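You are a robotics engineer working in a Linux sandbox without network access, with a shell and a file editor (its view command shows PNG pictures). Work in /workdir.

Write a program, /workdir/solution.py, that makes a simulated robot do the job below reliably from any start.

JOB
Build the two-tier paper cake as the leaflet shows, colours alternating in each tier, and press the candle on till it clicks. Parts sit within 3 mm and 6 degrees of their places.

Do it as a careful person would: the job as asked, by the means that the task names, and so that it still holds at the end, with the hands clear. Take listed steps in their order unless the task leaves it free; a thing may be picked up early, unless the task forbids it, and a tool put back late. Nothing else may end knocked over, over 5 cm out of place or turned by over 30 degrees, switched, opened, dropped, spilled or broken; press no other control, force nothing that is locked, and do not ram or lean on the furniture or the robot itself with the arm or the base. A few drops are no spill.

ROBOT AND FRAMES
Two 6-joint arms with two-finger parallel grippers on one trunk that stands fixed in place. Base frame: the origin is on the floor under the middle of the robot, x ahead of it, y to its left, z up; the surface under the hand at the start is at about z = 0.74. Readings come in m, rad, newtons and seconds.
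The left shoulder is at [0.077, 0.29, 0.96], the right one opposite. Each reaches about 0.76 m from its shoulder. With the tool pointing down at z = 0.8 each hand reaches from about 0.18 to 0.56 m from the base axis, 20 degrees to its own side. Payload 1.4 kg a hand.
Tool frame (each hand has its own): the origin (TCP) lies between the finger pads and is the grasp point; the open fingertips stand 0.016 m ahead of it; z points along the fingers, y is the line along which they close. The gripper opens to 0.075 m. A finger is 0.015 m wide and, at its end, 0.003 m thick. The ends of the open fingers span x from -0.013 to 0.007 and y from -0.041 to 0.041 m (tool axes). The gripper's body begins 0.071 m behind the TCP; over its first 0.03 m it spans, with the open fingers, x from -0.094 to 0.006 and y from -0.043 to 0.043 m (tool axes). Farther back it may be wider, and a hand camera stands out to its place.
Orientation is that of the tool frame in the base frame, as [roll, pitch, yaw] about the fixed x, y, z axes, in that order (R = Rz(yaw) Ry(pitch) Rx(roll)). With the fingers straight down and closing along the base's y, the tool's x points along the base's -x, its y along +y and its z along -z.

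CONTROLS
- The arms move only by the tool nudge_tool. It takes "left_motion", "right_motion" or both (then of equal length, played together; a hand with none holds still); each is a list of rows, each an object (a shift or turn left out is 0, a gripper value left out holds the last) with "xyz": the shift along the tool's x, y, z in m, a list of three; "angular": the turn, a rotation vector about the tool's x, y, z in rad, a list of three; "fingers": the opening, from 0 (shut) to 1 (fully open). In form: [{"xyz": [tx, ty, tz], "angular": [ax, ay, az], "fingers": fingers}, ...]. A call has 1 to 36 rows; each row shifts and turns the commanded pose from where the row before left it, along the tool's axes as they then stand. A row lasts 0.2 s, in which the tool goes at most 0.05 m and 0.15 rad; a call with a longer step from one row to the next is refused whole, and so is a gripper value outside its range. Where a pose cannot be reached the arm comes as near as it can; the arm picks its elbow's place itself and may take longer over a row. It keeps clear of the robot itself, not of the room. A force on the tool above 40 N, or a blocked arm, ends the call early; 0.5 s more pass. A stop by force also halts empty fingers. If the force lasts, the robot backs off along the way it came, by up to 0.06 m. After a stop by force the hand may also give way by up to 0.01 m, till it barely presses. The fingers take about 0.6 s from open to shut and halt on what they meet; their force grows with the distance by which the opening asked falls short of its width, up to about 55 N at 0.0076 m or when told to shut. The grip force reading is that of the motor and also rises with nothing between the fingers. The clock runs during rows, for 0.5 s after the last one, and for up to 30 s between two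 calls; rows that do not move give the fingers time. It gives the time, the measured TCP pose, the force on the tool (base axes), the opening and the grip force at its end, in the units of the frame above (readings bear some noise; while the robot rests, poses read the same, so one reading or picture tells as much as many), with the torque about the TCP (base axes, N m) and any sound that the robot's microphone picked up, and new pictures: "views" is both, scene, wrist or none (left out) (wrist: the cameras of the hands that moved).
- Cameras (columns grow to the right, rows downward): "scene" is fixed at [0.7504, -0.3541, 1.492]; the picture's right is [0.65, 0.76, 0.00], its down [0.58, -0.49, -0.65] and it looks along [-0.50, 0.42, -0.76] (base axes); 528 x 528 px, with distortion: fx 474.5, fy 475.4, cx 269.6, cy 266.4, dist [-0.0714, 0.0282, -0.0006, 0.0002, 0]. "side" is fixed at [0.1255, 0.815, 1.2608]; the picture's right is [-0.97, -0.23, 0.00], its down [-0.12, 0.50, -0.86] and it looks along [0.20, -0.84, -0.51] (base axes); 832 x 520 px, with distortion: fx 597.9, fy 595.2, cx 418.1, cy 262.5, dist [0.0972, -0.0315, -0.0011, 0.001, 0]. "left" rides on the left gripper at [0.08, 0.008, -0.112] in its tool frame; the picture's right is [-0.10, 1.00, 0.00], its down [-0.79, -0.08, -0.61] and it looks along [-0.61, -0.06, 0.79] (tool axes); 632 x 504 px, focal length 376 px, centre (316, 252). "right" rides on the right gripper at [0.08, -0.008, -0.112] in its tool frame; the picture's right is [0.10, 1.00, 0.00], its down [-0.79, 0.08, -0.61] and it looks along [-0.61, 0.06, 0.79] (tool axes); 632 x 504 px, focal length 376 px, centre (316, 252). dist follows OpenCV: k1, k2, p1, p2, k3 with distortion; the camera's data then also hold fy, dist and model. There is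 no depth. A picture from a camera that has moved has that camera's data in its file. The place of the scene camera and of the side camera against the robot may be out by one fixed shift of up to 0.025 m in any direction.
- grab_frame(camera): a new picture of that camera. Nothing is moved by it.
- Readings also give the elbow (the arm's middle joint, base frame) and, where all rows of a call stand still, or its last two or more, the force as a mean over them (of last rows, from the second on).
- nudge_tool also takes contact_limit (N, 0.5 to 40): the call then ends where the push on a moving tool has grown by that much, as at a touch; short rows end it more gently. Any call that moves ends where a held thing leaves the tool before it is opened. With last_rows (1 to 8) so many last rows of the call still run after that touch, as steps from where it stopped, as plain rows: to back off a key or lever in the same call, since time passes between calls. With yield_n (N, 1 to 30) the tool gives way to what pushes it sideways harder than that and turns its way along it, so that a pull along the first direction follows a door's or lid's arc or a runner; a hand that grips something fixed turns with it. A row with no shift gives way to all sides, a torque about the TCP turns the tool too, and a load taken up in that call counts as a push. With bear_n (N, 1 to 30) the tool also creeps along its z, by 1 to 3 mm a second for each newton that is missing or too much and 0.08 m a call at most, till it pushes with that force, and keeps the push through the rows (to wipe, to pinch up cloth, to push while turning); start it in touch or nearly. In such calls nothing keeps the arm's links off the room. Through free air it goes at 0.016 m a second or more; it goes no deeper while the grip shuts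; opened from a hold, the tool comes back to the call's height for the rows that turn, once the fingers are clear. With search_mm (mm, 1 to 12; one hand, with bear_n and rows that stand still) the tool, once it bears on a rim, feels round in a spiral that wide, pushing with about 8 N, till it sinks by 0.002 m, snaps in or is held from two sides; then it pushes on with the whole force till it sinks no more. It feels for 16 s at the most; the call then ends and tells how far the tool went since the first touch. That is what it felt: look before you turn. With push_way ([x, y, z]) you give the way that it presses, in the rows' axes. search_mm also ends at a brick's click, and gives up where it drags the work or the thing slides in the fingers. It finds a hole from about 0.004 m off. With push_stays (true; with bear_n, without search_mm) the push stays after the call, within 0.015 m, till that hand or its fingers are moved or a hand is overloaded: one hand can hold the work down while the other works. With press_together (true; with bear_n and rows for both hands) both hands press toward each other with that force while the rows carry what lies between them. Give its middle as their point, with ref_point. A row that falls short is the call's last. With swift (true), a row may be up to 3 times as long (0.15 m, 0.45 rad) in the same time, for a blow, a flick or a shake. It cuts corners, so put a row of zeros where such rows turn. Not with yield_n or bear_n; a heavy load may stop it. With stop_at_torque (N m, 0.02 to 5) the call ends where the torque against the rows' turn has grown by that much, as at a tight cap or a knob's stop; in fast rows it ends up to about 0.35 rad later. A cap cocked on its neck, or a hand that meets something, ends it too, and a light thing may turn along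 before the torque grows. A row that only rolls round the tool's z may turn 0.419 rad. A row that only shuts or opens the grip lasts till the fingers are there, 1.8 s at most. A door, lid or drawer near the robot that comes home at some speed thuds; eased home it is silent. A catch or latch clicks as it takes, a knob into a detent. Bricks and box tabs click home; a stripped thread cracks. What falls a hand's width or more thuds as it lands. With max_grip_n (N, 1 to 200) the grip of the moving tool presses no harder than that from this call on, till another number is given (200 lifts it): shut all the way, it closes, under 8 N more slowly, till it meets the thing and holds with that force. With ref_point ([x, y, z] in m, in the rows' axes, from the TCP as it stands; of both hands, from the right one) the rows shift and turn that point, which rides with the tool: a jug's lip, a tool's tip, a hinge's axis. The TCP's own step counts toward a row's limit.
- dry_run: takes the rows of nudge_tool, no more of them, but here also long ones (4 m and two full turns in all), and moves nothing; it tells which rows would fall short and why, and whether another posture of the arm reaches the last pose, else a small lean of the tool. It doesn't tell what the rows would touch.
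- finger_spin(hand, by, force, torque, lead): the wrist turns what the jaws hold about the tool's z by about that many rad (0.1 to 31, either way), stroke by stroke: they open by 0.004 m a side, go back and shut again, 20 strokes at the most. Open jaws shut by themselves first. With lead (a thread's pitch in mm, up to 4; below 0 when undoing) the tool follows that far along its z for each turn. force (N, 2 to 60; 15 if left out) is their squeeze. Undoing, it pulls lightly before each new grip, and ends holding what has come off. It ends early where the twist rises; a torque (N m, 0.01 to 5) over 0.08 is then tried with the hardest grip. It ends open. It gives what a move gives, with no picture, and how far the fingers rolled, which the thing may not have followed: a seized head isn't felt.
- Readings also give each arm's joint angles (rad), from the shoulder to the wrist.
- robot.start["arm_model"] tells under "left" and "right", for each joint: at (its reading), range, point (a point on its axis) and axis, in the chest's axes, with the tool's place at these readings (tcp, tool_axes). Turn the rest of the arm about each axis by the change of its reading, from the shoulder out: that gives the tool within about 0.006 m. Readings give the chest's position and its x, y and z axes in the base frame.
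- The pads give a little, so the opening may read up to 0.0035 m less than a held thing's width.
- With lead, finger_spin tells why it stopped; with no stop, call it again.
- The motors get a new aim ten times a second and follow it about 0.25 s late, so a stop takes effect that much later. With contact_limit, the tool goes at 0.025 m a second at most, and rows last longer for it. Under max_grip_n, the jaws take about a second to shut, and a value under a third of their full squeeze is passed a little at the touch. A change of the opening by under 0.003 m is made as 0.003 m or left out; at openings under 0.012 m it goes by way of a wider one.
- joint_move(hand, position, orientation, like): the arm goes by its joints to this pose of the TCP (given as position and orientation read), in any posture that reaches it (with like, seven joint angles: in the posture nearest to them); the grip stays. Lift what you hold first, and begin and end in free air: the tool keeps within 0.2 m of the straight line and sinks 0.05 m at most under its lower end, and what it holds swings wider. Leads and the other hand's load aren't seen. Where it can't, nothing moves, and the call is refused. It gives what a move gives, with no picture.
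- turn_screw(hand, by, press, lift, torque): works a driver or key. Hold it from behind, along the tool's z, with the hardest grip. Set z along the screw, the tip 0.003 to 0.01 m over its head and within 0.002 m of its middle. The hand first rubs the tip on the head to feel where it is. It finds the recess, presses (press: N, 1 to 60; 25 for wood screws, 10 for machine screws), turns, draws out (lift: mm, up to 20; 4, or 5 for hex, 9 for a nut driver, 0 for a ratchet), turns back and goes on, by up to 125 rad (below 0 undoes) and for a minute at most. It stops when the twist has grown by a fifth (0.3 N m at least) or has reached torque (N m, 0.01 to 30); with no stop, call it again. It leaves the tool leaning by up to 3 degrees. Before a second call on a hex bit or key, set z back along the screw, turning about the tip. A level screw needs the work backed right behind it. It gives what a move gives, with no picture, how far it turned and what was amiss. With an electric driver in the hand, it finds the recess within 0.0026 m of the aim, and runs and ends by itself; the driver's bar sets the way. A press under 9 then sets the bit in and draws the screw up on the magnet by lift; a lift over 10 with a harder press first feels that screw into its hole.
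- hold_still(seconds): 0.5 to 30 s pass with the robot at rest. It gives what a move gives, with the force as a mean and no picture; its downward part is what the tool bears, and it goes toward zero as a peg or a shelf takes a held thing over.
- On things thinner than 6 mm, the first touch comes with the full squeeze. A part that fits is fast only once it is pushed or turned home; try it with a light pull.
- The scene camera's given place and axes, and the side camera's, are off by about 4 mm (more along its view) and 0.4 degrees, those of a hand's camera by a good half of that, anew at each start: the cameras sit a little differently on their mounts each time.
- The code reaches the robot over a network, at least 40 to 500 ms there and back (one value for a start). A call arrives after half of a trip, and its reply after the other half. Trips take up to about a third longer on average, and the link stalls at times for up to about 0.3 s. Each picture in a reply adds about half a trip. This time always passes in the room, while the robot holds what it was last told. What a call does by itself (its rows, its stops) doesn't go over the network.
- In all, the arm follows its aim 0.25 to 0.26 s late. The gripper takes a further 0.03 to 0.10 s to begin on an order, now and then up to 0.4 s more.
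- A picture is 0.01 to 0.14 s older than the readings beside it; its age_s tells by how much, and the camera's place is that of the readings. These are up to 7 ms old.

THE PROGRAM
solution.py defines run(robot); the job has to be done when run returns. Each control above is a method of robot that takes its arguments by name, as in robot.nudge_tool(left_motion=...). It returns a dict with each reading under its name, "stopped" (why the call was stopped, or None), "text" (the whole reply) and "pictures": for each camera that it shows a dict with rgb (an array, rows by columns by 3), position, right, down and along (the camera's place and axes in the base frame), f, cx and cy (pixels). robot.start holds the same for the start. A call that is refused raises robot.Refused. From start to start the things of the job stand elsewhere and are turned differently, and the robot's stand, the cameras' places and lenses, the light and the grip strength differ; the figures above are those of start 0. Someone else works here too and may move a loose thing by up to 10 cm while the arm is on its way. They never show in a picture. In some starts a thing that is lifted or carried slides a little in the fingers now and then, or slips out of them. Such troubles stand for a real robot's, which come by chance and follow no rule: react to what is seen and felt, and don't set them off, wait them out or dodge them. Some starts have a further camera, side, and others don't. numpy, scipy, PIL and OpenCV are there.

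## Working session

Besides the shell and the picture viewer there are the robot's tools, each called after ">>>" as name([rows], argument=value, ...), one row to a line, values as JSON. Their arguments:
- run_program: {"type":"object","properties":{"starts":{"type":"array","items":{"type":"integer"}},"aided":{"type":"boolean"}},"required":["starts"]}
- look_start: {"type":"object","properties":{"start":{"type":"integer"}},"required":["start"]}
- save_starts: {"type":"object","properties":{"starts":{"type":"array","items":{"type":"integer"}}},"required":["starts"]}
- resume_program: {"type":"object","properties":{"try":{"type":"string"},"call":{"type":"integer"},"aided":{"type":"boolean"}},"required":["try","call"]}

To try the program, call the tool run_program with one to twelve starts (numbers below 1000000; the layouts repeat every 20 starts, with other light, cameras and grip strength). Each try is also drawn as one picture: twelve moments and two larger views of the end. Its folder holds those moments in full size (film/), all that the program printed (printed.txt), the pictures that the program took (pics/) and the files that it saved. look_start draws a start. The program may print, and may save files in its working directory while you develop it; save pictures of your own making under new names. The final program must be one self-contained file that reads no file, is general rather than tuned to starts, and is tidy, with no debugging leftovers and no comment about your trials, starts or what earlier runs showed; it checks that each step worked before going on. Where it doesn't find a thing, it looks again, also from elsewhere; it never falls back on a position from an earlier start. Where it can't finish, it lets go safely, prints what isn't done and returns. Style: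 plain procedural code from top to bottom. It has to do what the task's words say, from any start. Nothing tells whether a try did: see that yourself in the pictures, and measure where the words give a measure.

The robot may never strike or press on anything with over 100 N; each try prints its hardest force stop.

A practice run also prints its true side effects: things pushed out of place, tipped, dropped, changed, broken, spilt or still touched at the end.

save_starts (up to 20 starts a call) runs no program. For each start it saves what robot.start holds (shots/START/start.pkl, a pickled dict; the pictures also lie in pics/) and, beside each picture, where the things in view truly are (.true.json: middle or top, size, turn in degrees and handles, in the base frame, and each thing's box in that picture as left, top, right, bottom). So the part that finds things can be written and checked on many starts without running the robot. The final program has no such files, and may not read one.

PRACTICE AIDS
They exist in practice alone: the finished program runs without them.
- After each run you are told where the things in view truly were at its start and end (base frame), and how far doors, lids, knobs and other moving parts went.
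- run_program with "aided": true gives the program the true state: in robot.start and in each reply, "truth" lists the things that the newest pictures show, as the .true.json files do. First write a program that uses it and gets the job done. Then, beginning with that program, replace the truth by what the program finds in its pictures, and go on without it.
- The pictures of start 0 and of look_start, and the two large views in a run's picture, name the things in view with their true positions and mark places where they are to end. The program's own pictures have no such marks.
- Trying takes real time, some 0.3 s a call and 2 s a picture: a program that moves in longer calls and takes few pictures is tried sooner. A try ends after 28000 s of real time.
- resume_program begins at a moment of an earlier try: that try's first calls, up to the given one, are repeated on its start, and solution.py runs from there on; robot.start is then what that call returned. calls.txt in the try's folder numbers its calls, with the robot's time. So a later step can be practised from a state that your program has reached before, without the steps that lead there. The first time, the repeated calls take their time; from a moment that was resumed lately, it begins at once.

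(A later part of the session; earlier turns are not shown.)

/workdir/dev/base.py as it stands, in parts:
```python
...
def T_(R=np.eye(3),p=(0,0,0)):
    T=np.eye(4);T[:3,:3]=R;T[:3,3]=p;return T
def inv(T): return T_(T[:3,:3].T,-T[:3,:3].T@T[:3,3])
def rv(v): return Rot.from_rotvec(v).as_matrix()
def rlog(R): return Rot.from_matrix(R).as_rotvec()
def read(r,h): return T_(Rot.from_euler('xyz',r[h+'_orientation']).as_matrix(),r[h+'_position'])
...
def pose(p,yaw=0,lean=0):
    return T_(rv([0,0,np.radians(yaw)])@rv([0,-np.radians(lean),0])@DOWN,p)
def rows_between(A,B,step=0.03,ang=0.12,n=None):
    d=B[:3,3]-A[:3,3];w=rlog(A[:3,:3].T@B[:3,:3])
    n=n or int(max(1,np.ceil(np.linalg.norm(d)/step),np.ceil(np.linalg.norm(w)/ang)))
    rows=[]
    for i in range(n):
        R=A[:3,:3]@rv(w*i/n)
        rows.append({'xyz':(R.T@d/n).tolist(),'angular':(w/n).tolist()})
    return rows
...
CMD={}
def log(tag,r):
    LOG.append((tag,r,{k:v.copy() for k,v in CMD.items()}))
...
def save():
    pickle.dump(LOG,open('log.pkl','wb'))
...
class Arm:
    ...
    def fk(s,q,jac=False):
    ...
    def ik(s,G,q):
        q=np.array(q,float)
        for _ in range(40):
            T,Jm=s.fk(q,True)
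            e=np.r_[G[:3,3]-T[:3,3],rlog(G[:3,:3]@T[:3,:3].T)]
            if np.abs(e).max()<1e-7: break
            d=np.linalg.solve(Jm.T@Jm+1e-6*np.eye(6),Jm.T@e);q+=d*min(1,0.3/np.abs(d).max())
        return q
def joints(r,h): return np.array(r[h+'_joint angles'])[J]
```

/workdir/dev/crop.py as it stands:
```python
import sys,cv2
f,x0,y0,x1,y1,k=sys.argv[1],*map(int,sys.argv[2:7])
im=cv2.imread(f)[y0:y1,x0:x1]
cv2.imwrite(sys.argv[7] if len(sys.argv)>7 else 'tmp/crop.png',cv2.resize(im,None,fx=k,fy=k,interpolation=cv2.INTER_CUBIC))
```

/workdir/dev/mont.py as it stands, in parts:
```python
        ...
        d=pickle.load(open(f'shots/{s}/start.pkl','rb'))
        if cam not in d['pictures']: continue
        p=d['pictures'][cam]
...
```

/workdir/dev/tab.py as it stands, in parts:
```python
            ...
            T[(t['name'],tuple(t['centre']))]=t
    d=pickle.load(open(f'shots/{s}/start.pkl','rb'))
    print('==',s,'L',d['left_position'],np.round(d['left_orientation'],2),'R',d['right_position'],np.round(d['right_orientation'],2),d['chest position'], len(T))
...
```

```bash
cd /workdir; python3 -c "import matplotlib; print(matplotlib.__version__)"; python3 - <<'E'
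import sys;sys.path.insert(0,'dev')
from base import *
O=pickle.load(open('runs/004_start10/id.pkl','rb'))
for h in ('left','right'):
  for i in range(6):
    rows=[o for o in O if o[0]==f'j{i}']
    c=np.array([o[2][h][0] for o in rows]);m=np.array([o[2][h][1] for o in rows])
    print(h,i,'err',' '.join(f'{x:.0f}' for x in (m-c)[:,i]*1e3))
    print('      pos',' '.join(f'{x:.0f}' for x in (m[:,i]-m[0,i])*1e3))
print()
for k,o in enumerate(O):
    if o[0] in('hold','zero'):
        for h in ('left','right'): print(o[0],o[1],h,((O[k-1][2][h][1]-O[k-1][2][h][0])*1e3).round(0),((o[2][h][1]-o[2][h][0])*1e3).round(0))
E
```

```text
left 0 err -8 -6 -5 -6 -5 -7 -0 2 6 4 6 1 -1 1 4 4 7 4 -2 -6 -7 -6 -5 -9
      pos 0 10 18 26 34 41 40 34 30 20 13 1 -9 -15 -21 -28 -33 -44 -42 -38 -32 -23 -14 -9
left 1 err -18 -24 -25 -23 -27 -25 -12 -0 11 23 26 29 28 32 32 34 35 33 18 6 -4 -16 -17 -17
      pos 0 7 17 31 39 53 54 54 53 53 44 35 22 14 2 -8 -19 -33 -36 -36 -34 -34 -23 -11
left 2 err -9 -16 -17 -20 -16 -20 -8 4 15 17 9 11 6 17 18 23 11 15 -1 -14 -18 -14 -21 -16
      pos 0 5 16 25 41 49 49 49 48 38 18 8 -9 -10 -21 -28 -51 -60 -64 -65 -57 -41 -35 -19
left 3 err -12 -13 -14 -15 -10 -6 22 21 19 23 20 21 29 24 24 24 23 29 -0 -9 -10 -4 -8 1
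      pos 0 24 48 72 102 131 134 108 82 60 32 8 -9 -39 -64 -89 -115 -134 -138 -121 -98 -67 -45 -12
left 4 err -15 -15 -16 -15 -18 -18 4 19 17 20 15 15 20 21 20 21 15 18 -4 -15 -16 -14 -15 -19
      pos 0 19 38 60 77 97 99 94 72 54 30 10 -5 -24 -46 -65 -90 -107 -109 -100 -81 -60 -41 -25
left 5 err -16 -18 -17 -14 -19 -16 13 12 16 14 17 13 17 18 18 17 16 18 -11 -16 -18 -16 -16 -17
      pos 0 23 49 77 98 125 129 103 82 55 33 4 -17 -41 -66 -92 -118 -141 -145 -125 -102 -75 -50 -26
right 0 err -11 -10 -4 -4 -8 -3 4 7 8 5 4 8 6 11 5 9 6 10 1 -1 -8 -1 -8 -4
      pos 0 10 23 31 36 49 47 42 35 24 15 11 1 -2 -16 -20 -31 -35 -35 -30 -28 -14 -13 -1
right 1 err -20 -21 -21 -20 -20 -19 -3 7 19 31 33 32 36 35 37 36 31 32 20 8 -4 -15 -15 -13
      pos 0 11 24 36 49 62 65 64 64 64 53 40 32 19 9 -3 -21 -31 -32 -32 -31 -30 -18 -4
right 2 err -13 -22 -11 -14 -15 -21 -9 3 13 12 16 17 11 3 9 2 11 10 -2 -13 -17 -10 -17 -16
      pos 0 3 26 35 46 52 52 52 50 38 29 18 1 -20 -26 -44 -48 -61 -61 -60 -51 -33 -28 -15
right 3 err -15 -16 -12 -10 -15 -15 13 18 19 23 20 17 18 21 20 25 26 20 -4 -2 -5 -1 -1 -3
      pos 0 25 54 80 100 125 129 108 84 63 35 7 -17 -39 -64 -84 -109 -140 -138 -111 -90 -61 -36 -13
right 4 err -17 -18 -15 -16 -16 -15 5 15 17 18 16 15 15 16 20 16 17 16 -6 -17 -16 -16 -15 -12
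      pos 0 18 41 60 81 102 101 92 73 54 33 12 -9 -28 -44 -67 -86 -107 -109 -100 -79 -60 -39 -16
right 5 err -15 -17 -21 -22 -17 -20 8 16 16 18 15 16 22 18 18 21 21 20 -9 -16 -15 -18 -17 -20
      pos 0 23 44 68 97 120 122 106 81 58 30 6 -14 -42 -67 -89 -115 -140 -144 -126 -100 -79 -52 -30

zero 3.3 left [ -1.  -0. -12.   4.  -8. -12.] [ -4. -10.  16.   9.   5.   9.]
zero 3.3 right [ -2.  -1.  -9.   2.  -8. -16.] [ -6. -16.   2.   9.   2.   9.]
hold 28.7 left [-9. -7.  7.  3.  4.  4.] [-8. -6.  6.  3.  3.  4.]
hold 28.7 right [ -4. -12.   1.   4.   3.   5.] [ -3. -11.   1.   4.   3.   5.]
hold 54.4 left [ -2. -17.   4.   2.   5.   5.] [ -2. -16.   3.   2.   5.   4.]
hold 54.4 right [ -2. -13.  -2.   1.   2.   4.] [ -2. -13.  -1.   0.   2.   3.]
hold 80.2 left [ -4.  -9. -16.   1.   3.   1.] [ -4.  -8. -16.   2.   2.   1.]
hold 80.2 right [ -1.  -5. -16.   2.   3.   5.] [ -1.  -6. -15.   3.   3.   4.]
hold 105.6 left [ -3.  -2. -16.   1.   4.   3.] [ -2.  -2. -15.   2.   4.   3.]
hold 105.6 right [ -0.  -4. -12.  -3.   3.   3.] [ -1.  -3. -12.   1.   1.   4.]
hold 130.9 left [ -3.  -1. -14.   4. -19.   3.] [ -2.  -1. -13.   3. -12.   2.]
hold 130.9 right [ -0.  -2. -11.   2. -12.   3.] [  0.  -1. -11.   2.  -9.   4.]
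hold 155.8 left [ -1.   0. -13.   5.  -8. -17.] [ -1.  -0. -12.   4.  -8. -12.]
hold 155.8 right [ -2.  -1.  -9.   3.  -8. -20.] [ -2.  -1.  -9.   2.  -8. -16.]Traceback (most recent call last):
  File "<string>", line 1, in <module>
    import matplotlib; print(matplotlib.__version__)
    ^^^^^^^^^^^^^^^^^
ModuleNotFoundError: No module named 'matplotlib'
```

```bash
cd /workdir; python3 - <<'E'
import pickle,cv2,numpy as np
ims=[]
for s in range(20):
    d=pickle.load(open(f'shots/{s}/start.pkl','rb'))
    for h in ('right','left'):
        p=d['pictures'][h]
        if s<6: print(s,h,p['rgb'].shape,p['f'],p['cx'],p['cy'],p.get('dist'))
        im=cv2.resize(p['rgb'][:330,:,::-1],(380,198),interpolation=cv2.INTER_AREA);cv2.putText(im,str(s),(5,190),0,0.6,(0,255,0),2)
        ims.append(im)
cv2.imwrite('tmp/m.png',np.vstack([np.hstack(ims[i:i+4]) for i in range(0,40,4)]))
print(set((pickle.load(open(f'shots/{s}/start.pkl','rb'))['pictures']['left']['f']) for s in range(20)))
E
```

```text
0 right (504, 632, 3) 375.6 316.0 252.0 None
0 left (504, 632, 3) 375.6 316.0 252.0 None
1 right (504, 632, 3) 375.6 316.0 252.0 None
1 left (504, 632, 3) 375.6 316.0 252.0 None
2 right (504, 632, 3) 375.6 316.0 252.0 None
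2 left (504, 632, 3) 375.6 316.0 252.0 None
3 right (504, 632, 3) 375.6 316.0 252.0 None
3 left (504, 632, 3) 375.6 316.0 252.0 None
4 right (504, 632, 3) 375.6 316.0 252.0 None
4 left (504, 632, 3) 375.6 316.0 252.0 None
5 right (504, 632, 3) 375.6 316.0 252.0 None
5 left (504, 632, 3) 375.6 316.0 252.0 None
{375.6}
```

View /workdir/tmp/m.png

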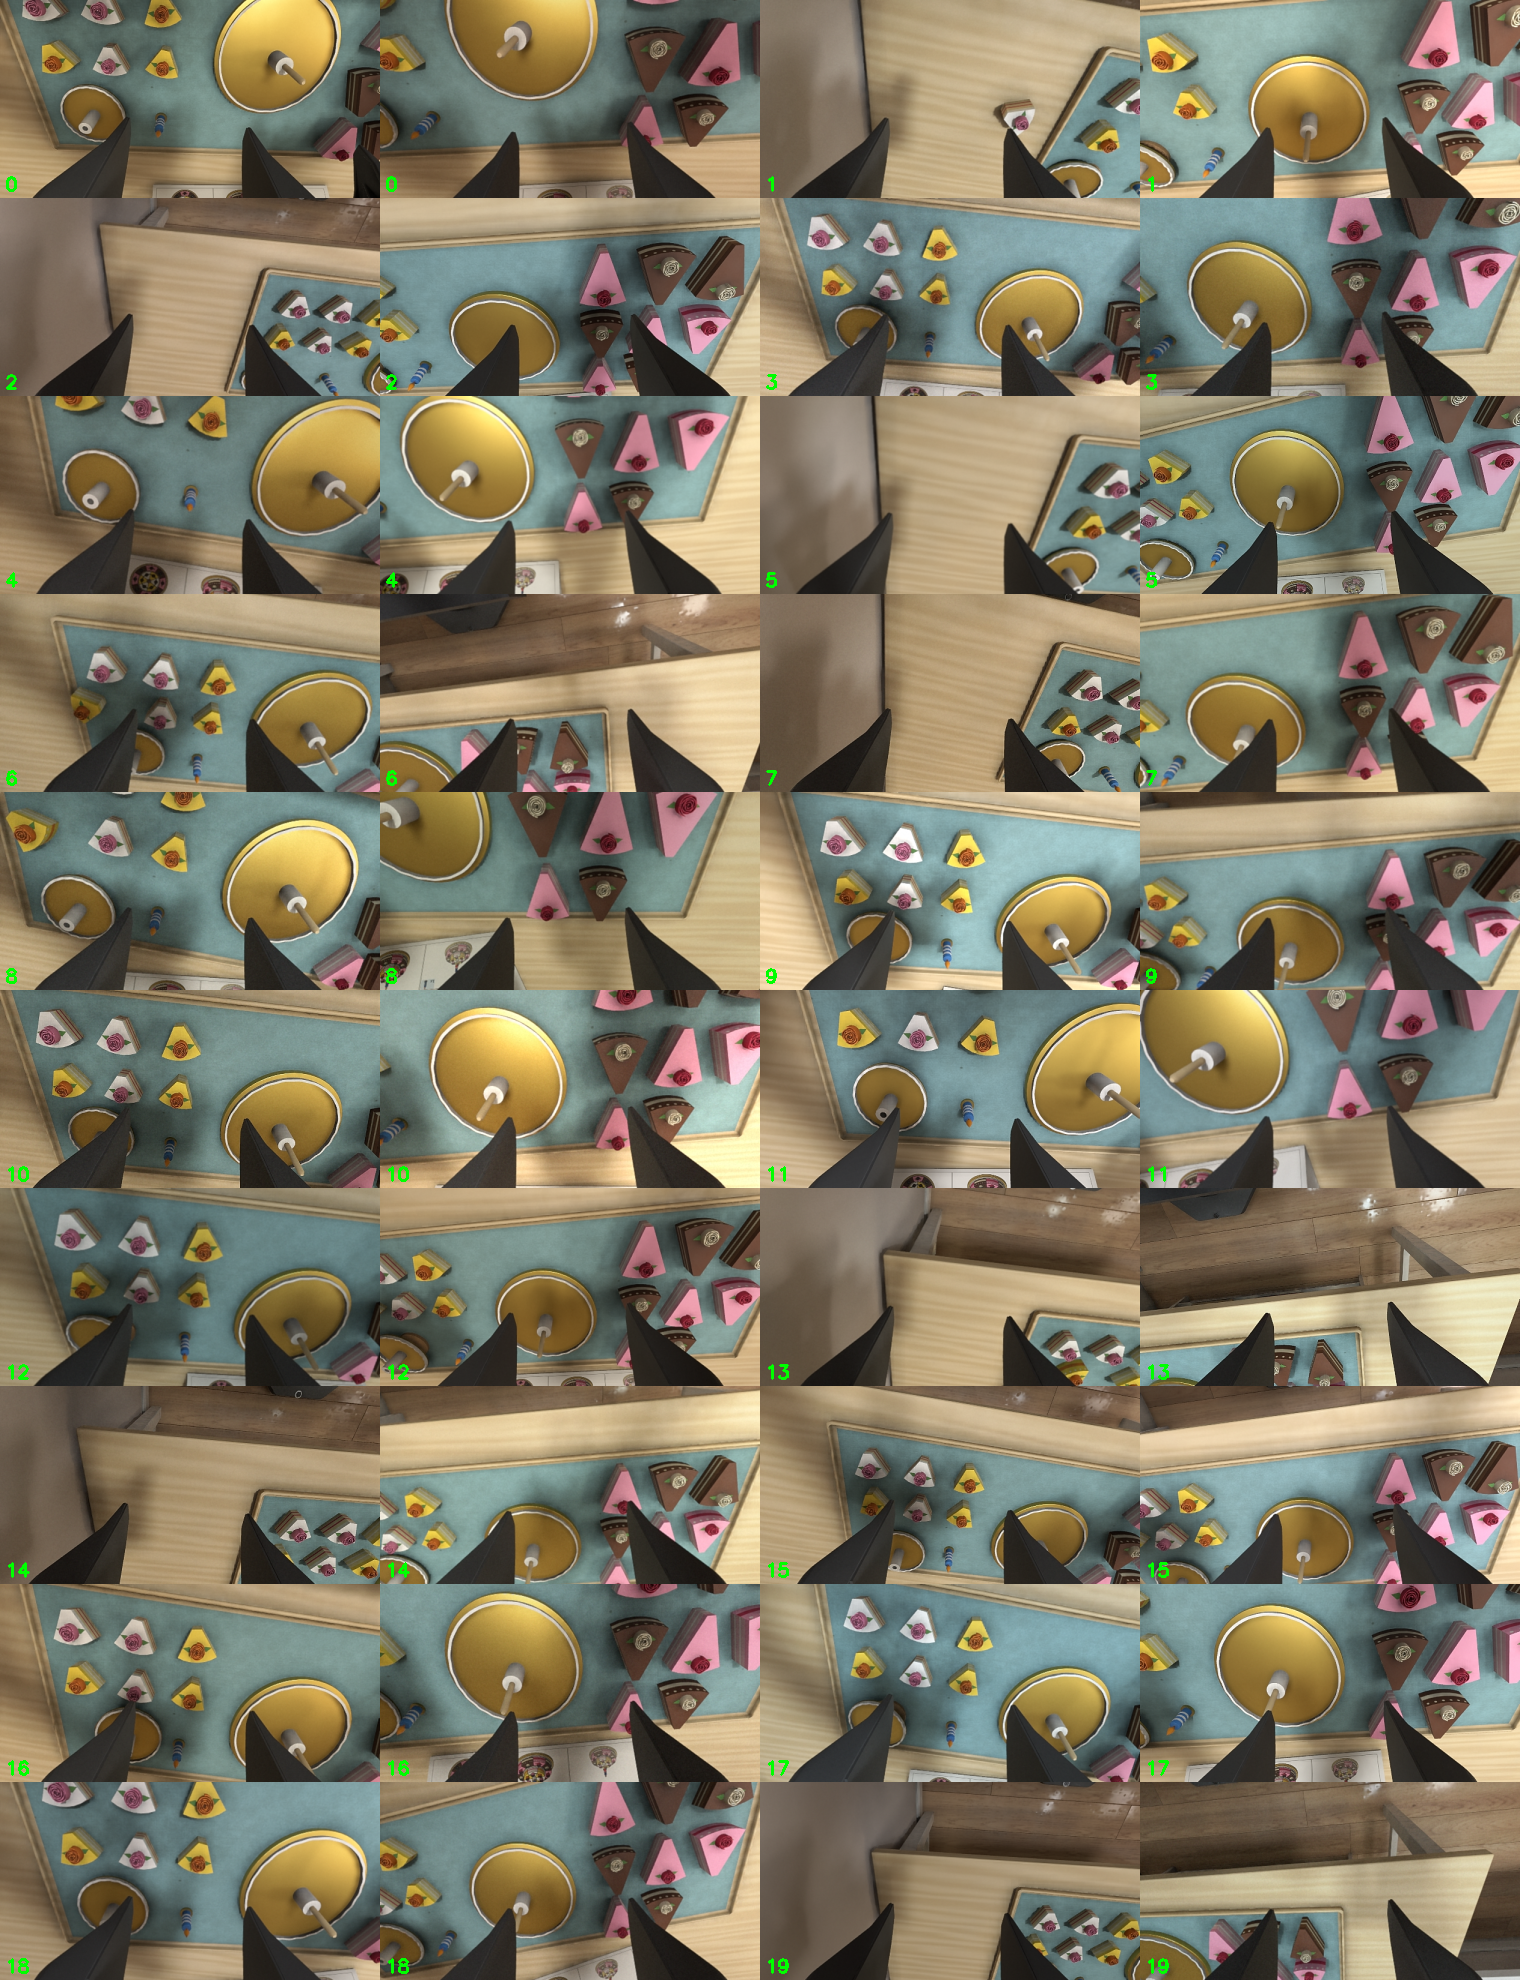

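```bash
cd /workdir; cat >> dev/base.py <<'E'
BW=np.array([0.006,0.025,0.015,0.016,0.017,0.017]);BC=np.array([0,0.006,0,0.006,0,0])
ARM={};QC={};LAST={}
def setup(robot):
    s=robot.start;LAST['r']=s
    for h in('left','right'):
        ARM[h]=Arm(s,h);CMD[h]=read(s,h)
    log('start',s)
def qnow(h): return ARM[h].ik(read(LAST['r'],h),joints(LAST['r'],h))
def jmove(robot,h,G):
    r=robot.joint_move(hand=h,position=G[:3,3].tolist(),orientation=Rot.from_matrix(G[:3,:3]).as_euler('xyz').tolist())
    CMD[h]=G.copy();LAST['r']=r;return r
def cmove(robot,h,G,step=0.025,views=None,fingers=None,quiet=False,hold=2):
    a=ARM[h];q=qnow(h);A=a.fk(q)
    d=G[:3,3]-A[:3,3];w=rlog(A[:3,:3].T@G[:3,:3]);n=int(max(1,np.ceil(np.linalg.norm(d)/step),np.ceil(np.linalg.norm(w)/0.1)))
    qs=[];s=np.zeros(6)
    for i in range(1,n+1):
        qn=a.ik(T_(A[:3,:3]@rv(w*i/n),A[:3,3]+d*i/n),q);s=np.clip((qn-q)/0.002,-1,1);q=qn;qs.append(q-BC+BW*s)
    qs+=[qs[-1]]*hold+[q-BC]
    rows=[]
    for qq in qs:
        B=a.fk(qq);rows+=rows_between(CMD[h],B,0.049,0.149);CMD[h]=B
    if fingers is not None: rows[0]['fingers']=fingers
    while rows:
        kw={'views':views} if views and len(rows)<=36 else {}
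        r=robot.nudge_tool(**{h+'_motion':rows[:36]},**kw);rows=rows[36:]
    LAST['r']=r;M=read(r,h)
    if not quiet: print(h,'t',r['time_s'],'err mm',((M[:3,3]-G[:3,3])*1e3).round(1),'dq',((qnow(h)-q)*1e3).round(0),s.round(0),r['stopped'])
    log('go',r);return r
E
cat > dev/e3.py <<'E'
def run(robot):
    setup(robot)
    tr={t['name']:np.array(t['centre']) for t in robot.start['truth']}
    D=tr['gold cake drum'];B=tr['small tier board']
    jmove(robot,'right',pose([0.3,-0.3,0.97]));jmove(robot,'left',pose([0.36,0.2,0.97]))
    for h,p in(('left',[0.36,0.55,0.85]),('right',[0.36,-0.45,0.85])):
        cmove(robot,h,pose([p[0],p[1],0.95]))
        for f in(1,0.6,0.3,0.0):
            cmove(robot,h,pose(p),fingers=f,views='wrist',hold=5)
    cmove(robot,'right',pose([0.3,-0.3,0.97]),fingers=1)
    cmove(robot,'left',pose([0.36,0.3,0.97]),fingers=0.3)
    for yl in(0,-90,90):
        cmove(robot,'left',pose([0.38,0.05,0.95],yl))
        cmove(robot,'right',pose([0.36,-0.10,0.95],90,50),views='both')
        cmove(robot,'right',pose([0.36,-0.20,0.97],0,0))
    cmove(robot,'right',pose([0.3,-0.3,0.97]))
    cmove(robot,'left',pose([0.36,0.2,0.97]),fingers=1)
    rng=np.random.default_rng(0)
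    for h,c,ys in(('left',(D[0]-0.02,D[1]+0.2),(-90,80)),('left',(D[0]-0.02,D[1]+0.02),(-120,60)),('right',(B[0]-0.07,B[1]+0.06),(-70,100)),('right',(D[0]-0.06,D[1]-0.1),(-30,120))):
        if h=='right': cmove(robot,'left',pose([0.3,0.35,0.95]))
        for y in np.linspace(*ys,8):
            p=[c[0]+rng.uniform(-.05,.05),c[1]+rng.uniform(-.04,.04),rng.uniform(0.84,0.9) if c[1]>0.25 or c[1]<-0.1 else rng.uniform(0.895,0.92)]
            cmove(robot,h,pose(p,y,rng.uniform(0,20)),views='wrist')
    save()
E
cat dev/base.py dev/e3.py > solution.py
```

```text
(no output)
```

>>> run_program(starts=[4], aided=true)

```text
start 4: the program ran to its end; ended at 190 s after 66 calls; force stops 0; side effects: none; picture: runs/005_start4/film.png
truly, at the start (base frame, m): gold cake drum middle [0.338, 0.089, 0.804], turned -94.0 degrees; large pink cake wedge middle [0.23, 0.264, 0.772], turned -4.0 degrees; large brown cake wedge middle [0.238, 0.344, 0.772], turned 176.0 degrees; large pink cake wedge middle [0.333, 0.338, 0.772], turned -4.0 degrees; large brown cake wedge middle [0.24, 0.424, 0.772], turned -4.0 degrees; large pink cake wedge middle [0.341, 0.418, 0.772], turned 176.0 degrees; large brown cake wedge middle [0.331, 0.258, 0.772], turned 176.0 degrees; large pink cake wedge middle [0.425, 0.252, 0.772], turned -4.0 degrees; large brown cake wedge middle [0.434, 0.331, 0.772], turned 176.0 degrees; small tier board middle [0.387, -0.228, 0.778], turned -74.0 degrees; small yellow cake wedge middle [0.205, -0.075, 0.768], turned 5.0 degrees; small white cake wedge middle [0.199, -0.154, 0.768], turned -11.0 degrees; small yellow cake wedge middle [0.275, -0.079, 0.768], turned -15.0 degrees; small white cake wedge middle [0.194, -0.235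, 0.768], turned 2.0 degrees; small yellow cake wedge middle [0.264, -0.239, 0.768], turned 8.0 degrees; small white cake wedge middle [0.269, -0.159, 0.768], turned -8.0 degrees
truly, at the end (base frame, m): gold cake drum middle [0.338, 0.089, 0.804], turned -94.0 degrees; large pink cake wedge middle [0.23, 0.264, 0.772], turned -4.0 degrees; large brown cake wedge middle [0.238, 0.344, 0.772], turned 176.0 degrees; large pink cake wedge middle [0.333, 0.338, 0.772], turned -4.0 degrees; large brown cake wedge middle [0.24, 0.424, 0.772], turned -4.0 degrees; large pink cake wedge middle [0.341, 0.418, 0.772], turned 176.0 degrees; large brown cake wedge middle [0.331, 0.258, 0.772], turned 176.0 degrees; large pink cake wedge middle [0.425, 0.252, 0.772], turned -4.0 degrees; large brown cake wedge middle [0.434, 0.331, 0.772], turned 176.0 degrees; small tier board middle [0.387, -0.228, 0.778], turned -74.0 degrees; small yellow cake wedge middle [0.205, -0.075, 0.768], turned 5.0 degrees; small white cake wedge middle [0.199, -0.154, 0.768], turned -11.0 degrees; small yellow cake wedge middle [0.275, -0.079, 0.768], turned -15.0 degrees; small white cake wedge middle [0.194, -0.235, 0.768], turned 2.0 degrees; small yellow cake wedge middle [0.264, -0.239, 0.768], turned 8.0 degrees; small white cake wedge middle [0.269, -0.159, 0.768], turned -8.0 degrees
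r mm [  1.1  89.1 -38.9] dq [ -210.  -198.   408.   -63.   -52. -1542.] [ 1.  1. -1.  1. -1. -1.] None
left t 127.8 err mm [ 16.7  44.1 -30.7] dq [  -91.    20.   109.   134.   -71. -1879.] [ 1. -1. -1. -0.  1.  1.] None
left t 129.6 err mm [ 46.1  51.8 -49.6] dq [ -120.     2.   206.   -80.  -107. -2362.] [ 1. -1. -1.  1.  1.  1.] None
left t 132.7 err mm [-54.  125.1 -34.7] dq [  -75.  -411.   685.  -196.  -115. -2301.] [ 0.  1. -1.  1.  1.  1.] None
left t 136.4 err mm [ 12.3  67.2 -35. ] dq [   16.   -67.   225.  -116.   -74. -2662.] [ 1. -1.  1.  1.  1.  1.] None
left t 141.8 err mm [-14.6 141.9 -27.4] dq [ -266.  -228.   395.  -267.  -238. -2629.] [ 1.  1. -1.  1. -0.  1.] None
left t 144.5 err mm [  62.3 -176.   -89.9] dq [  662.   214.   108.  -264.   -55. -1861.] [-1.  1. -1.  1.  1.  1.] None
right t 148.6 err mm [-0.7 -1.9 -2.4] dq [-2.  4.  6. -5.  3. -3.] [ 1.  1. -1.  1.  1.  1.] None
right t 150.9 err mm [2.  2.9 2.2] dq [ 8. -8.  0. -9.  2.  5.] [-1. -1.  1. -1. -1. -1.] None
right t 153.2 err mm [-1.6 -1.9 -1.4] dq [-1. -6. 13. -7.  2.  0.] [ 1.  1. -1.  1. -1. -1.] None
right t 155.5 err mm [-0.7 -1.9 -2. ] dq [ -3.  -6.  17. -13.   1.   1.] [ 0.  1. -1.  1. -1. -1.] None
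right t 157.8 err mm [0.6 1.4 2.1] dq [ 4. -7.  0. -3.  2.  3.] [-1. -1.  1. -1. -1. -1.] None
right t 160.1 err mm [ 1.4 -0.4  0.9] dq [-5. -5.  2. -6. -3. -4.] [ 1. -1.  1.  1. -1. -1.] None
right t 162.4 err mm [1.8 0.6 3.5] dq [ -1. -16.   2.  -6.   2.   1.] [ 1. -1.  1.  1. -1. -1.] None
right t 164.7 err mm [-0.1 -1.6 -1.4] dq [-4.  5.  1.  2.  1. -2.] [ 1.  1. -1.  1. -1. -1.] None
left t 168.1 err mm [ 105.6 -186.   -73.8] dq [  649.   402.  -222.  -145.   -42. -1349.] [-1. -1. -1.  1.  1.  1.] None
right t 173.9 err mm [-0.8 -0.4 -1.7] dq [ 0. -1.  9. -8. -2. -2.] [ 1.  1. -1.  1.  0.  1.] None
right t 176.1 err mm [-1.1  1.8  3.5] dq [  5. -12.   2.  -2.  -0.   7.] [-1. -1.  1. -1. -1. -1.] None
right t 178.2 err mm [0.3 0.1 0.8] dq [-3. -6.  5. -5. -4.  2.] [ 1.  1.  1. -1. -1. -1.] None
right t 180.5 err mm [ 0.7  0.4 -0.5] dq [-1.  2. -1. -2.  1.  1.] [ 1.  1. -1.  1. -1. -1.] None
right t 182.9 err mm [0.2 1.6 2.4] dq [ 2. -9.  2. -7.  0.  4.] [-1. -1.  1. -1. -1. -1.] None
right t 185.2 err mm [ 0.9 -0.8 -0.6] dq [-2.  0.  3. -3.  4.  1.] [ 1.  1. -1.  1.  1. -1.] None
right t 187.5 err mm [1.6 3.9 1.9] dq [ 4. -0. -7. -8.  3.  2.] [ 1. -1.  1. -1. -1. -1.] None
right t 189.6 err mm [0.3 0.1 1.7] dq [ 1. -8.  3. -4.  3.  3.] [ 1. -1.  1.  1.  1. -1.] None
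```

```bash
cd /workdir; cut -c1-130 runs/005_start4/printed.txt | head -42; python3 - <<'E'
import sys;sys.path.insert(0,'dev')
from base import *
L=pickle.load(open('runs/005_start4/log.pkl','rb'))
for i,(t,r,c) in enumerate(L[1:40],1):
    ex=[l for l in r['text'].split('\n') if not l.startswith(('left_','right_','chest','time')) and 'allow a turn' not in l]
    if ex or 12<i<28: print(i,ex,r['left_joint angles'],r['right_joint angles'])
ims=[]
import cv2
for i,(t,r,c) in enumerate(L):
    for h,p in r.get('pictures',{}).items():
        cv2.imwrite(f'tmp/e3_{i}_{h}.png',p['rgb'][:,:,::-1])
E
ls tmp | grep e3 | tr '\n' ' '
```

```text
left t 6.2 err mm [ 0.3  0.8 -0.8] dq [-0.  4. -4.  0.  2. -2.] [-1.  1. -1.  1. -1. -1.] None
left t 8.8 err mm [-0.2  0.4 -0.8] dq [-0. -0.  4. -4.  1. -6.] [ 0.  1.  1. -1. -0.  0.] None
left t 10.9 err mm [-0.5  0.6 -0.6] dq [-2. -1.  4. -6.  0.  3.] [ 0.  0. -1.  1. -1.  1.] None
left t 13.1 err mm [-0.3  0.6 -0.5] dq [-1. -0.  3. -3.  1. -6.] [ 1.  1. -1.  1. -0. -1.] None
left t 15.2 err mm [-0.2 -0.3 -0.1] dq [ 0. -2.  3. -3.  1.  4.] [ 0.  0. -1.  1. -1.  1.] None
right t 17.9 err mm [ 0.3 -0.1  0.8] dq [ 1. -4.  2. -3.  2. -1.] [-1.  1. -1.  1. -1. -1.] None
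right t 20.7 err mm [ 0.8 -0.3 -0.6] dq [  1.  -3.   6. -10.   2.  -2.] [-0.  1.  1. -1. -0.  0.] None
right t 22.8 err mm [-0.6  0.4  0.1] dq [ 1. -1.  2.  1.  2.  7.] [-1.  1. -1.  1. -1.  1.] None
right t 24.9 err mm [0.1 0.  0.5] dq [ 1. -1. -0.  1.  1. -4.] [-0.  1. -1. -0. -1. -1.] None
right t 27.0 err mm [0.4 0.  0.5] dq [ 0. -1. -0. -1.  1.  5.] [-1.  1.  0. -0. -1.  1.] None
right t 30.2 err mm [-0.6 -0.3  3. ] dq [ -5. -17.   4.  -2.  -7.  -4.] [ 1. -1. -1.  1. -0.  1.] None
left t 33.8 err mm [-0.5 -1.6  3.2] dq [  1. -15.   5.  -3.  -7.   3.] [ 1. -1. -1.  1. -0.  1.] None
left t 37.2 err mm [-0.5 -1.9  0.5] dq [ 1. -4.  5. -7. -9.  0.] [ 1.  1. -1.  1. -0.  1.] None
right t 42.1 err mm [ 0.1 -2.1 -2.8] dq [-4.  0.  9. -6.  5. -1.] [ 1.  1. -1. -1. -1. -1.] None
right t 47.2 err mm [-0.4  1.4 -1.3] dq [ 4. -0.  6. -6. -2.  2.] [-1.  1. -1.  1.  1.  1.] None
left t 51.6 err mm [1.2 0.4 0.4] dq [-5. -1. -1. -2. -6.  0.] [ 1. -1.  1. -1.  0. -1.] None
right t 56.7 err mm [1.2 0.5 0.4] dq [ 3. -1. -1. -5.  7.  3.] [-1.  1. -1.  1. -1. -1.] None
right t 61.7 err mm [-0.4  0.4 -0.4] dq [ 2. -3.  5. -4.  1. -1.] [-1.  1. -1.  1.  1.  1.] None
left t 68.7 err mm [ 1.  -0.5  2.6] dq [  -8.    8.  -21.    0.   -5. -112.] [ 1. -1.  1. -1. -0.  1.] None
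right t 73.6 err mm [-0.1 -1.1 -2. ] dq [-1.  3.  1.  3.  5. -5.] [-1.  1. -1.  1. -1. -1.] None
right t 78.6 err mm [-0.2  0.2 -1.2] dq [ 2. -2.  7. -7.  2.  0.] [-1.  1. -1.  1.  1.  1.] None
right t 80.8 err mm [ 2.  -1.4  1.6] dq [-0. -8. -0. -8.  6. -6.] [-1. -1.  1. -1. -0. -1.] None
left t 85.2 err mm [14.1  0.6  5.7] dq [ -5.  22. -58.  -1.  -6. -89.] [-1. -1.  1.  1.  1. -1.] None
left t 89.7 err mm [21.9  0.2  3.6] dq [ -25.   21.  -46.  -11.  -15. -108.] [-1. -1.  1. -1.  1. -1.] None
left t 92.2 err mm [23.9 -0.9  2.8] dq [ -3.  59. -81.  11. -28. -85.] [-1. -1. -1.  1. -1.  1.] None
left t 94.7 err mm [23.9  4.  -0.5] dq [-12.  59. -73.  -6. -13. -94.] [ 1.  1. -1.  1.  1.  1.] None
left t 97.2 err mm [19.6  0.   2.4] dq [ -7.  39. -64.  -2. -15. -90.] [ 1.  1. -1. -1.  1.  1.] None
left t 99.7 err mm [24.  -1.   3.8] dq [ -1.  50. -82.  -1. -28. -80.] [-1. -1.  1. -1.  1.  1.] None
left t 102.2 err mm [22.   8.8  3.3] dq [ -60.   34.  -38.  -56.  -38. -138.] [ 1. -1.  1.  1.  1.  1.] None
left t 104.8 err mm [20.7  2.9  0.1] dq [ -27.   45.  -41.  -58.  -30. -113.] [ 1.  1. -1.  1.  1.  1.] None
left t 107.3 err mm [16.2 -0.4 -3.7] dq [ -2.  72. -65. -14. -20. -87.] [-1.  1.  1.  1. -1.  1.] None
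left t 109.6 err mm [ 70.6 131.7 -17. ] dq [ -699.     1.    73.   -34.   189. -2923.] [ 1.  1. -1. -1.  1.  1.] None
left t 118.1 err mm [ 35.3  55.9 -26.2] dq [ -362.   -15.   129.   -16.   190. -3221.] [ 1.  1. -1. -1.  1.  1.] None
left t 126.9 err mm [  1.1  89.1 -38.9] dq [ -210.  -198.   408.   -63.   -52. -1542.] [ 1.  1. -1.  1. -1. -1.] None
left t 127.8 err mm [ 16.7  44.1 -30.7] dq [  -91.    20.   109.   134.   -71. -1879.] [ 1. -1. -1. -0.  1.  1.] None
left t 129.6 err mm [ 46.1  51.8 -49.6] dq [ -120.     2.   206.   -80.  -107. -2362.] [ 1. -1. -1.  1.  1.  1.] None
left t 132.7 err mm [-54.  125.1 -34.7] dq [  -75.  -411.   685.  -196.  -115. -2301.] [ 0.  1. -1.  1.  1.  1.] None
left t 136.4 err mm [ 12.3  67.2 -35. ] dq [   16.   -67.   225.  -116.   -74. -2662.] [ 1. -1.  1.  1.  1.  1.] None
left t 141.8 err mm [-14.6 141.9 -27.4] dq [ -266.  -228.   395.  -267.  -238. -2629.] [ 1.  1. -1.  1. -0.  1.] None
left t 144.5 err mm [  62.3 -176.   -89.9] dq [  662.   214.   108.  -264.   -55. -1861.] [-1.  1. -1.  1.  1.  1.] None
right t 148.6 err mm [-0.7 -1.9 -2.4] dq [-2.  4.  6. -5.  3. -3.] [ 1.  1. -1.  1.  1.  1.] None
right t 150.9 err mm [2.  2.9 2.2] dq [ 8. -8.  0. -9.  2.  5.] [-1. -1.  1. -1. -1. -1.] None
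13 [] [0.602, 0.702, 0.0, 0.993, 1.442, 1.562, 0.604] [-0.005, 0.028, 0.0, 1.822, 1.274, 1.564, -0.003]
14 [] [0.602, 0.702, 0.0, 0.993, 1.442, 1.562, 0.604] [0.321, 0.099, 0.0, 1.974, 0.707, 0.764, -1.087]
15 [] [0.602, 0.702, 0.0, 0.993, 1.442, 1.562, 0.602] [0.286, 0.332, 0.0, 1.48, 1.328, 1.569, 0.284]
16 [] [0.738, 0.665, 0.0, 1.054, 1.417, 1.566, -0.827] [0.286, 0.332, 0.0, 1.48, 1.328, 1.569, 0.284]
17 [] [0.738, 0.665, 0.0, 1.054, 1.417, 1.566, -0.827] [0.326, 0.098, 0.0, 1.963, 0.71, 0.764, -1.087]
18 [] [0.738, 0.665, 0.0, 1.052, 1.417, 1.566, -0.827] [0.284, 0.328, 0.0, 1.482, 1.328, 1.571, 0.283]
19 ['left hand out of reach, approached as far as the arm can: row 32 (row 32: joint 6 at its end (1 is at the shoulder); short by 0.001 m and 0.105 rad)'] [0.564, 0.431, 0.0, 1.408, 1.288, 1.566, 2.032] [0.284, 0.328, 0.0, 1.482, 1.328, 1.571, 0.283]
20 [] [0.564, 0.431, 0.0, 1.41, 1.286, 1.566, 2.04] [0.325, 0.103, 0.0, 1.965, 0.719, 0.764, -1.094]
21 [] [0.564, 0.429, 0.0, 1.412, 1.286, 1.566, 2.04] [0.284, 0.33, 0.0, 1.484, 1.326, 1.573, 0.284]
22 [] [0.564, 0.429, 0.0, 1.412, 1.286, 1.566, 2.04] [0.0, 0.037, 0.0, 1.819, 1.269, 1.578, -0.005]
23 [] [0.279, 0.353, 0.0, 1.419, 1.333, 1.567, 0.195] [0.0, 0.038, 0.0, 1.819, 1.271, 1.578, -0.003]
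24 [] [0.236, 0.208, 0.0, 2.15, 0.747, 1.55, -1.419] [0.0, 0.038, 0.0, 1.819, 1.271, 1.578, -0.003]
25 [] [-0.075, 0.182, 0.0, 2.016, 0.845, 1.306, -1.295] [0.0, 0.038, 0.0, 1.819, 1.271, 1.578, -0.003]
26 [] [0.005, 0.213, 0.0, 1.957, 0.953, 1.559, -0.799] [0.0, 0.038, 0.0, 1.819, 1.271, 1.578, -0.003]
27 [] [0.169, 0.307, 0.0, 1.834, 0.909, 1.548, -0.213] [0.0, 0.038, 0.0, 1.819, 1.271, 1.578, -0.003]
32 ['left hand out of reach, approached as far as the arm can: row 8 (row 8: joint 6 at its end (1 is at the shoulder); short by 0.004 m and 0.035 rad)'] [0.054, 0.084, 0.0, 2.086, 0.988, 1.655, 2.021] [0.0, 0.038, 0.0, 1.819, 1.271, 1.578, -0.003]
33 ['left hand out of reach, approached as far as the arm can: row 1 (row 1: joint 6 at its end (1 is at the shoulder); short by 0.003 m and 0.087 rad)'] [0.26, 0.15, 0.0, 2.005, 1.018, 1.655, 2.042] [0.0, 0.038, 0.0, 1.819, 1.271, 1.578, -0.003]
34 ['left hand out of reach, approached as far as the arm can: row 1 (row 1: joint 6 at its end (1 is at the shoulder); short by 0.004 m and 0.087 rad)'] [0.483, 0.12, 0.0, 2.128, 0.935, 1.463, -2.042] [0.0, 0.038, 0.0, 1.819, 1.271, 1.578, -0.003]
35 ['left hand out of reach, approached as far as the arm can: row 1 (row 1: joint 6 at its end (1 is at the shoulder); short by 0.01 m and 0.122 rad)'] [0.485, 0.117, 0.0, 2.136, 0.935, 1.463, -2.046] [0.0, 0.038, 0.0, 1.819, 1.271, 1.578, -0.003]
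e3_0_left.png e3_0_right.png e3_0_scene.png e3_0_side.png e3_10_right.png e3_14_right.png e3_14_scene.png e3_17_right.png e3_17_scene.png e3_20_right.png e3_20_scene.png e3_24_left.png e3_25_left.png e3_26_left.png e3_27_left.png e3_28_left.png e3_29_left.png e3_2_left.png e3_30_left.png e3_31_left.png e3_32_left.png e3_33_left.png e3_34_left.png e3_35_left.png e3_36_left.png e3_37_left.png e3_38_left.png e3_39_left.png e3_3_left.png e3_41_right.png e3_42_right.png e3_43_right.png e3_44_right.png e3_45_right.png e3_46_right.png e3_47_right.png e3_48_right.png e3_4_left.png e3_50_right.png e3_51_right.png e3_52_right.png e3_53_right.png e3_54_right.png e3_55_right.png e3_56_right.png e3_57_right.png e3_5_left.png e3_7_right.png e3_8_right.png e3_9_right.png 
```

```bash
cd /workdir; python3 - <<'E'
import cv2,numpy as np
g=lambda n:(255*(cv2.imread(f'tmp/e3_{n}.png')/255.)**0.6).astype(np.uint8)
ims=[g(n) for n in('7_right','9_right','10_right','14_right','17_right','20_right')]
cv2.imwrite('tmp/m.png',np.vstack([np.hstack(ims[:3]),np.hstack(ims[3:])]))
E
```

```text
(no output)
```

View /workdir/tmp/m.png

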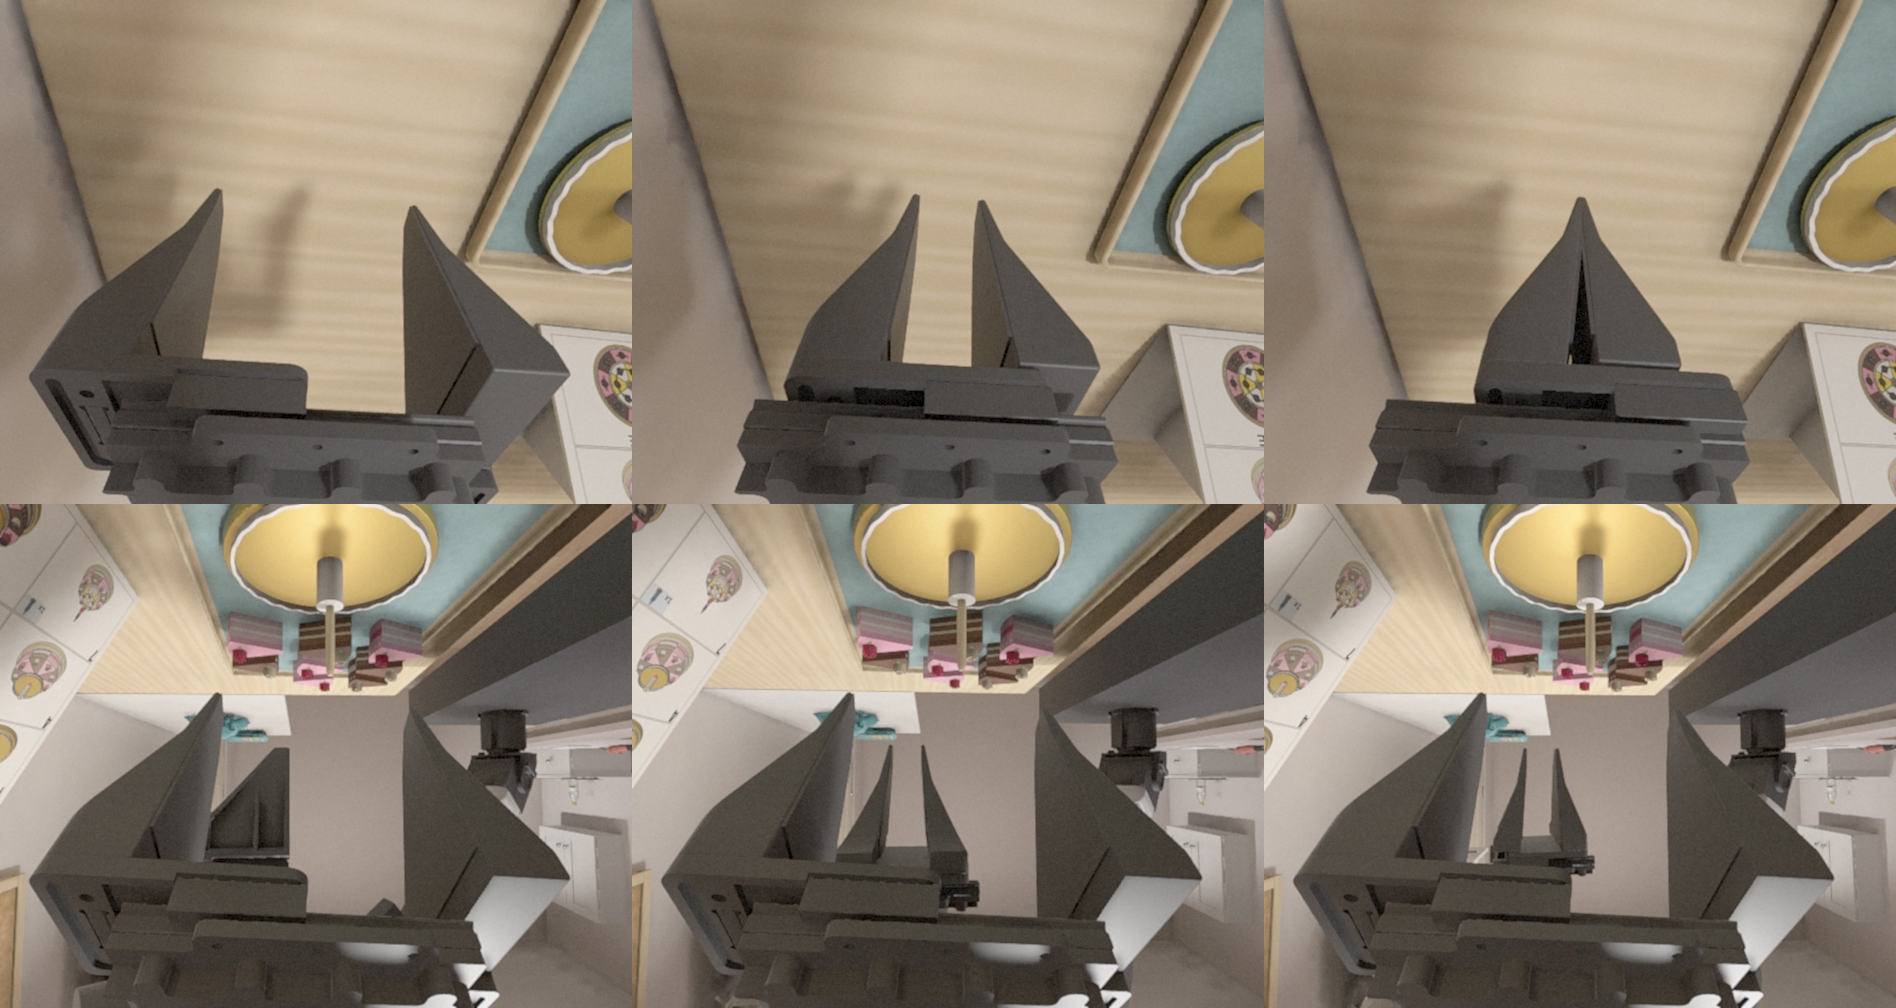

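```bash
cd /workdir; cat >> dev/base.py <<'E'
def camT(p): return T_(Rot.from_matrix(np.array([p['right'],p['down'],p['along']]).T).as_matrix(),p['position'])
E
python3 - <<'E'
import sys;sys.path.insert(0,'dev')
from base import *
import cv2
L=pickle.load(open('runs/005_start4/log.pkl','rb'))
for i,h in((7,'right'),(9,'right'),(10,'right'),(2,'left'),(4,'left'),(5,'left'),(41,'right'),(26,'left')):
    r=L[i][1];p=r['pictures'][h];X=inv(read(r,h))@camT(p)
    print(i,h,'gap',r[h+'_finger_gap'],X[:3,3],rlog(X[:3,:3]))
    if i>10: continue
    m=(cv2.GaussianBlur(p['rgb'].astype(np.float32),(0,0),0.7)[:,:,0]<65)
    g=r[h+'_finger_gap']/2
    for v in (192,196,200,204,208,212,220,230,240,260,280,300,320,340):
        row=m[v,40:600].astype(int);e=np.flatnonzero(np.diff(row))+40+1
        out=[]
        for k,u in enumerate(e):
            d=X[:3,:3]@[(u-316)/375.6,(v+.5-252)/375.6,1];o=X[:3,3]
            if len(e)==4 and k in(1,2):
                t=((-g if k==1 else g)-o[1])/d[1];P=o+t*d;out.append(f'in x{P[0]*1e3:.1f} z{P[2]*1e3:.1f}')
            else:
                t=(0.006-o[0])/d[0];P=o+t*d;out.append(f'th{(abs(P[1])-g)*1e3:.1f} z{P[2]*1e3:.1f}')
        if i in(7,10,2) and len(e) in(2,4): print('   ',v,e,' | '.join(out))
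E
python3 dev/crop.py tmp/e3_14_right.png 190 225 310 375 6 tmp/a.png; python3 dev/crop.py tmp/e3_20_right.png 220 225 340 375 6 tmp/b.png; python3 -c "
import cv2,numpy as np
cv2.imwrite('tmp/m.png',(255*(np.hstack([cv2.imread('tmp/a.png'),cv2.imread('tmp/b.png')])/255.)**0.5).astype(np.uint8))"
```

```text
7 right gap 0.0751 [ 0.0801 -0.0078 -0.1125] [-0.5308 -0.4837  1.4143]
    280 [ 99 214 403 481] th22.5 z-36.5 | in x-20.3 z-4.9 | in x-19.1 z2.2 | th14.1 z-24.0
    300 [ 84 211 404 503] th22.8 z-44.1 | in x-24.5 z-11.5 | in x-23.2 z-5.3 | th17.9 z-32.5
    320 [ 67 208 404 524] th23.5 z-51.0 | in x-28.7 z-17.8 | in x-28.0 z-11.6 | th20.9 z-40.1
    340 [ 53 204 405 546] th23.5 z-57.0 | in x-31.3 z-24.9 | in x-31.6 z-18.5 | th23.9 z-47.0
9 right gap 0.023 [ 0.0802 -0.0077 -0.1129] [-0.5322 -0.4845  1.4158]
10 right gap 0.0 [ 0.0803 -0.0075 -0.1124] [-0.531  -0.4851  1.4163]
    280 [101 107 262 366] th59.6 z-36.0 | in x91.4 z-123.9 | in x144.6 z-182.6 | th14.6 z-27.9
    300 [106 114 245 381] th55.2 z-43.2 | in x92.6 z-123.9 | in x125.8 z-156.9 | th18.1 z-36.1
    320 [112 121 230 396] th50.9 z-49.7 | in x93.9 z-124.0 | in x117.7 z-145.2 | th21.2 z-43.3
2 left gap 0.0751 [ 0.0802  0.0072 -0.1119] [-0.4952 -0.5481  1.6   ]
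    220 [203 213 411 437] th6.3 z9.7 | in x9.5 z3.4 | in x-6.7 z17.3 | th4.2 z-2.9
4 left gap 0.023 [ 0.0802  0.0073 -0.112 ] [-0.4948 -0.5484  1.6001]
5 left gap 0.0 [ 0.0802  0.0077 -0.1119] [-0.4949 -0.5484  1.6006]
41 right gap 0.0751 [ 0.0792 -0.0083 -0.1128] [-0.5333 -0.4866  1.4146]
26 left gap 0.0751 [ 0.0796  0.0072 -0.1118] [-0.4949 -0.5486  1.6012]
```

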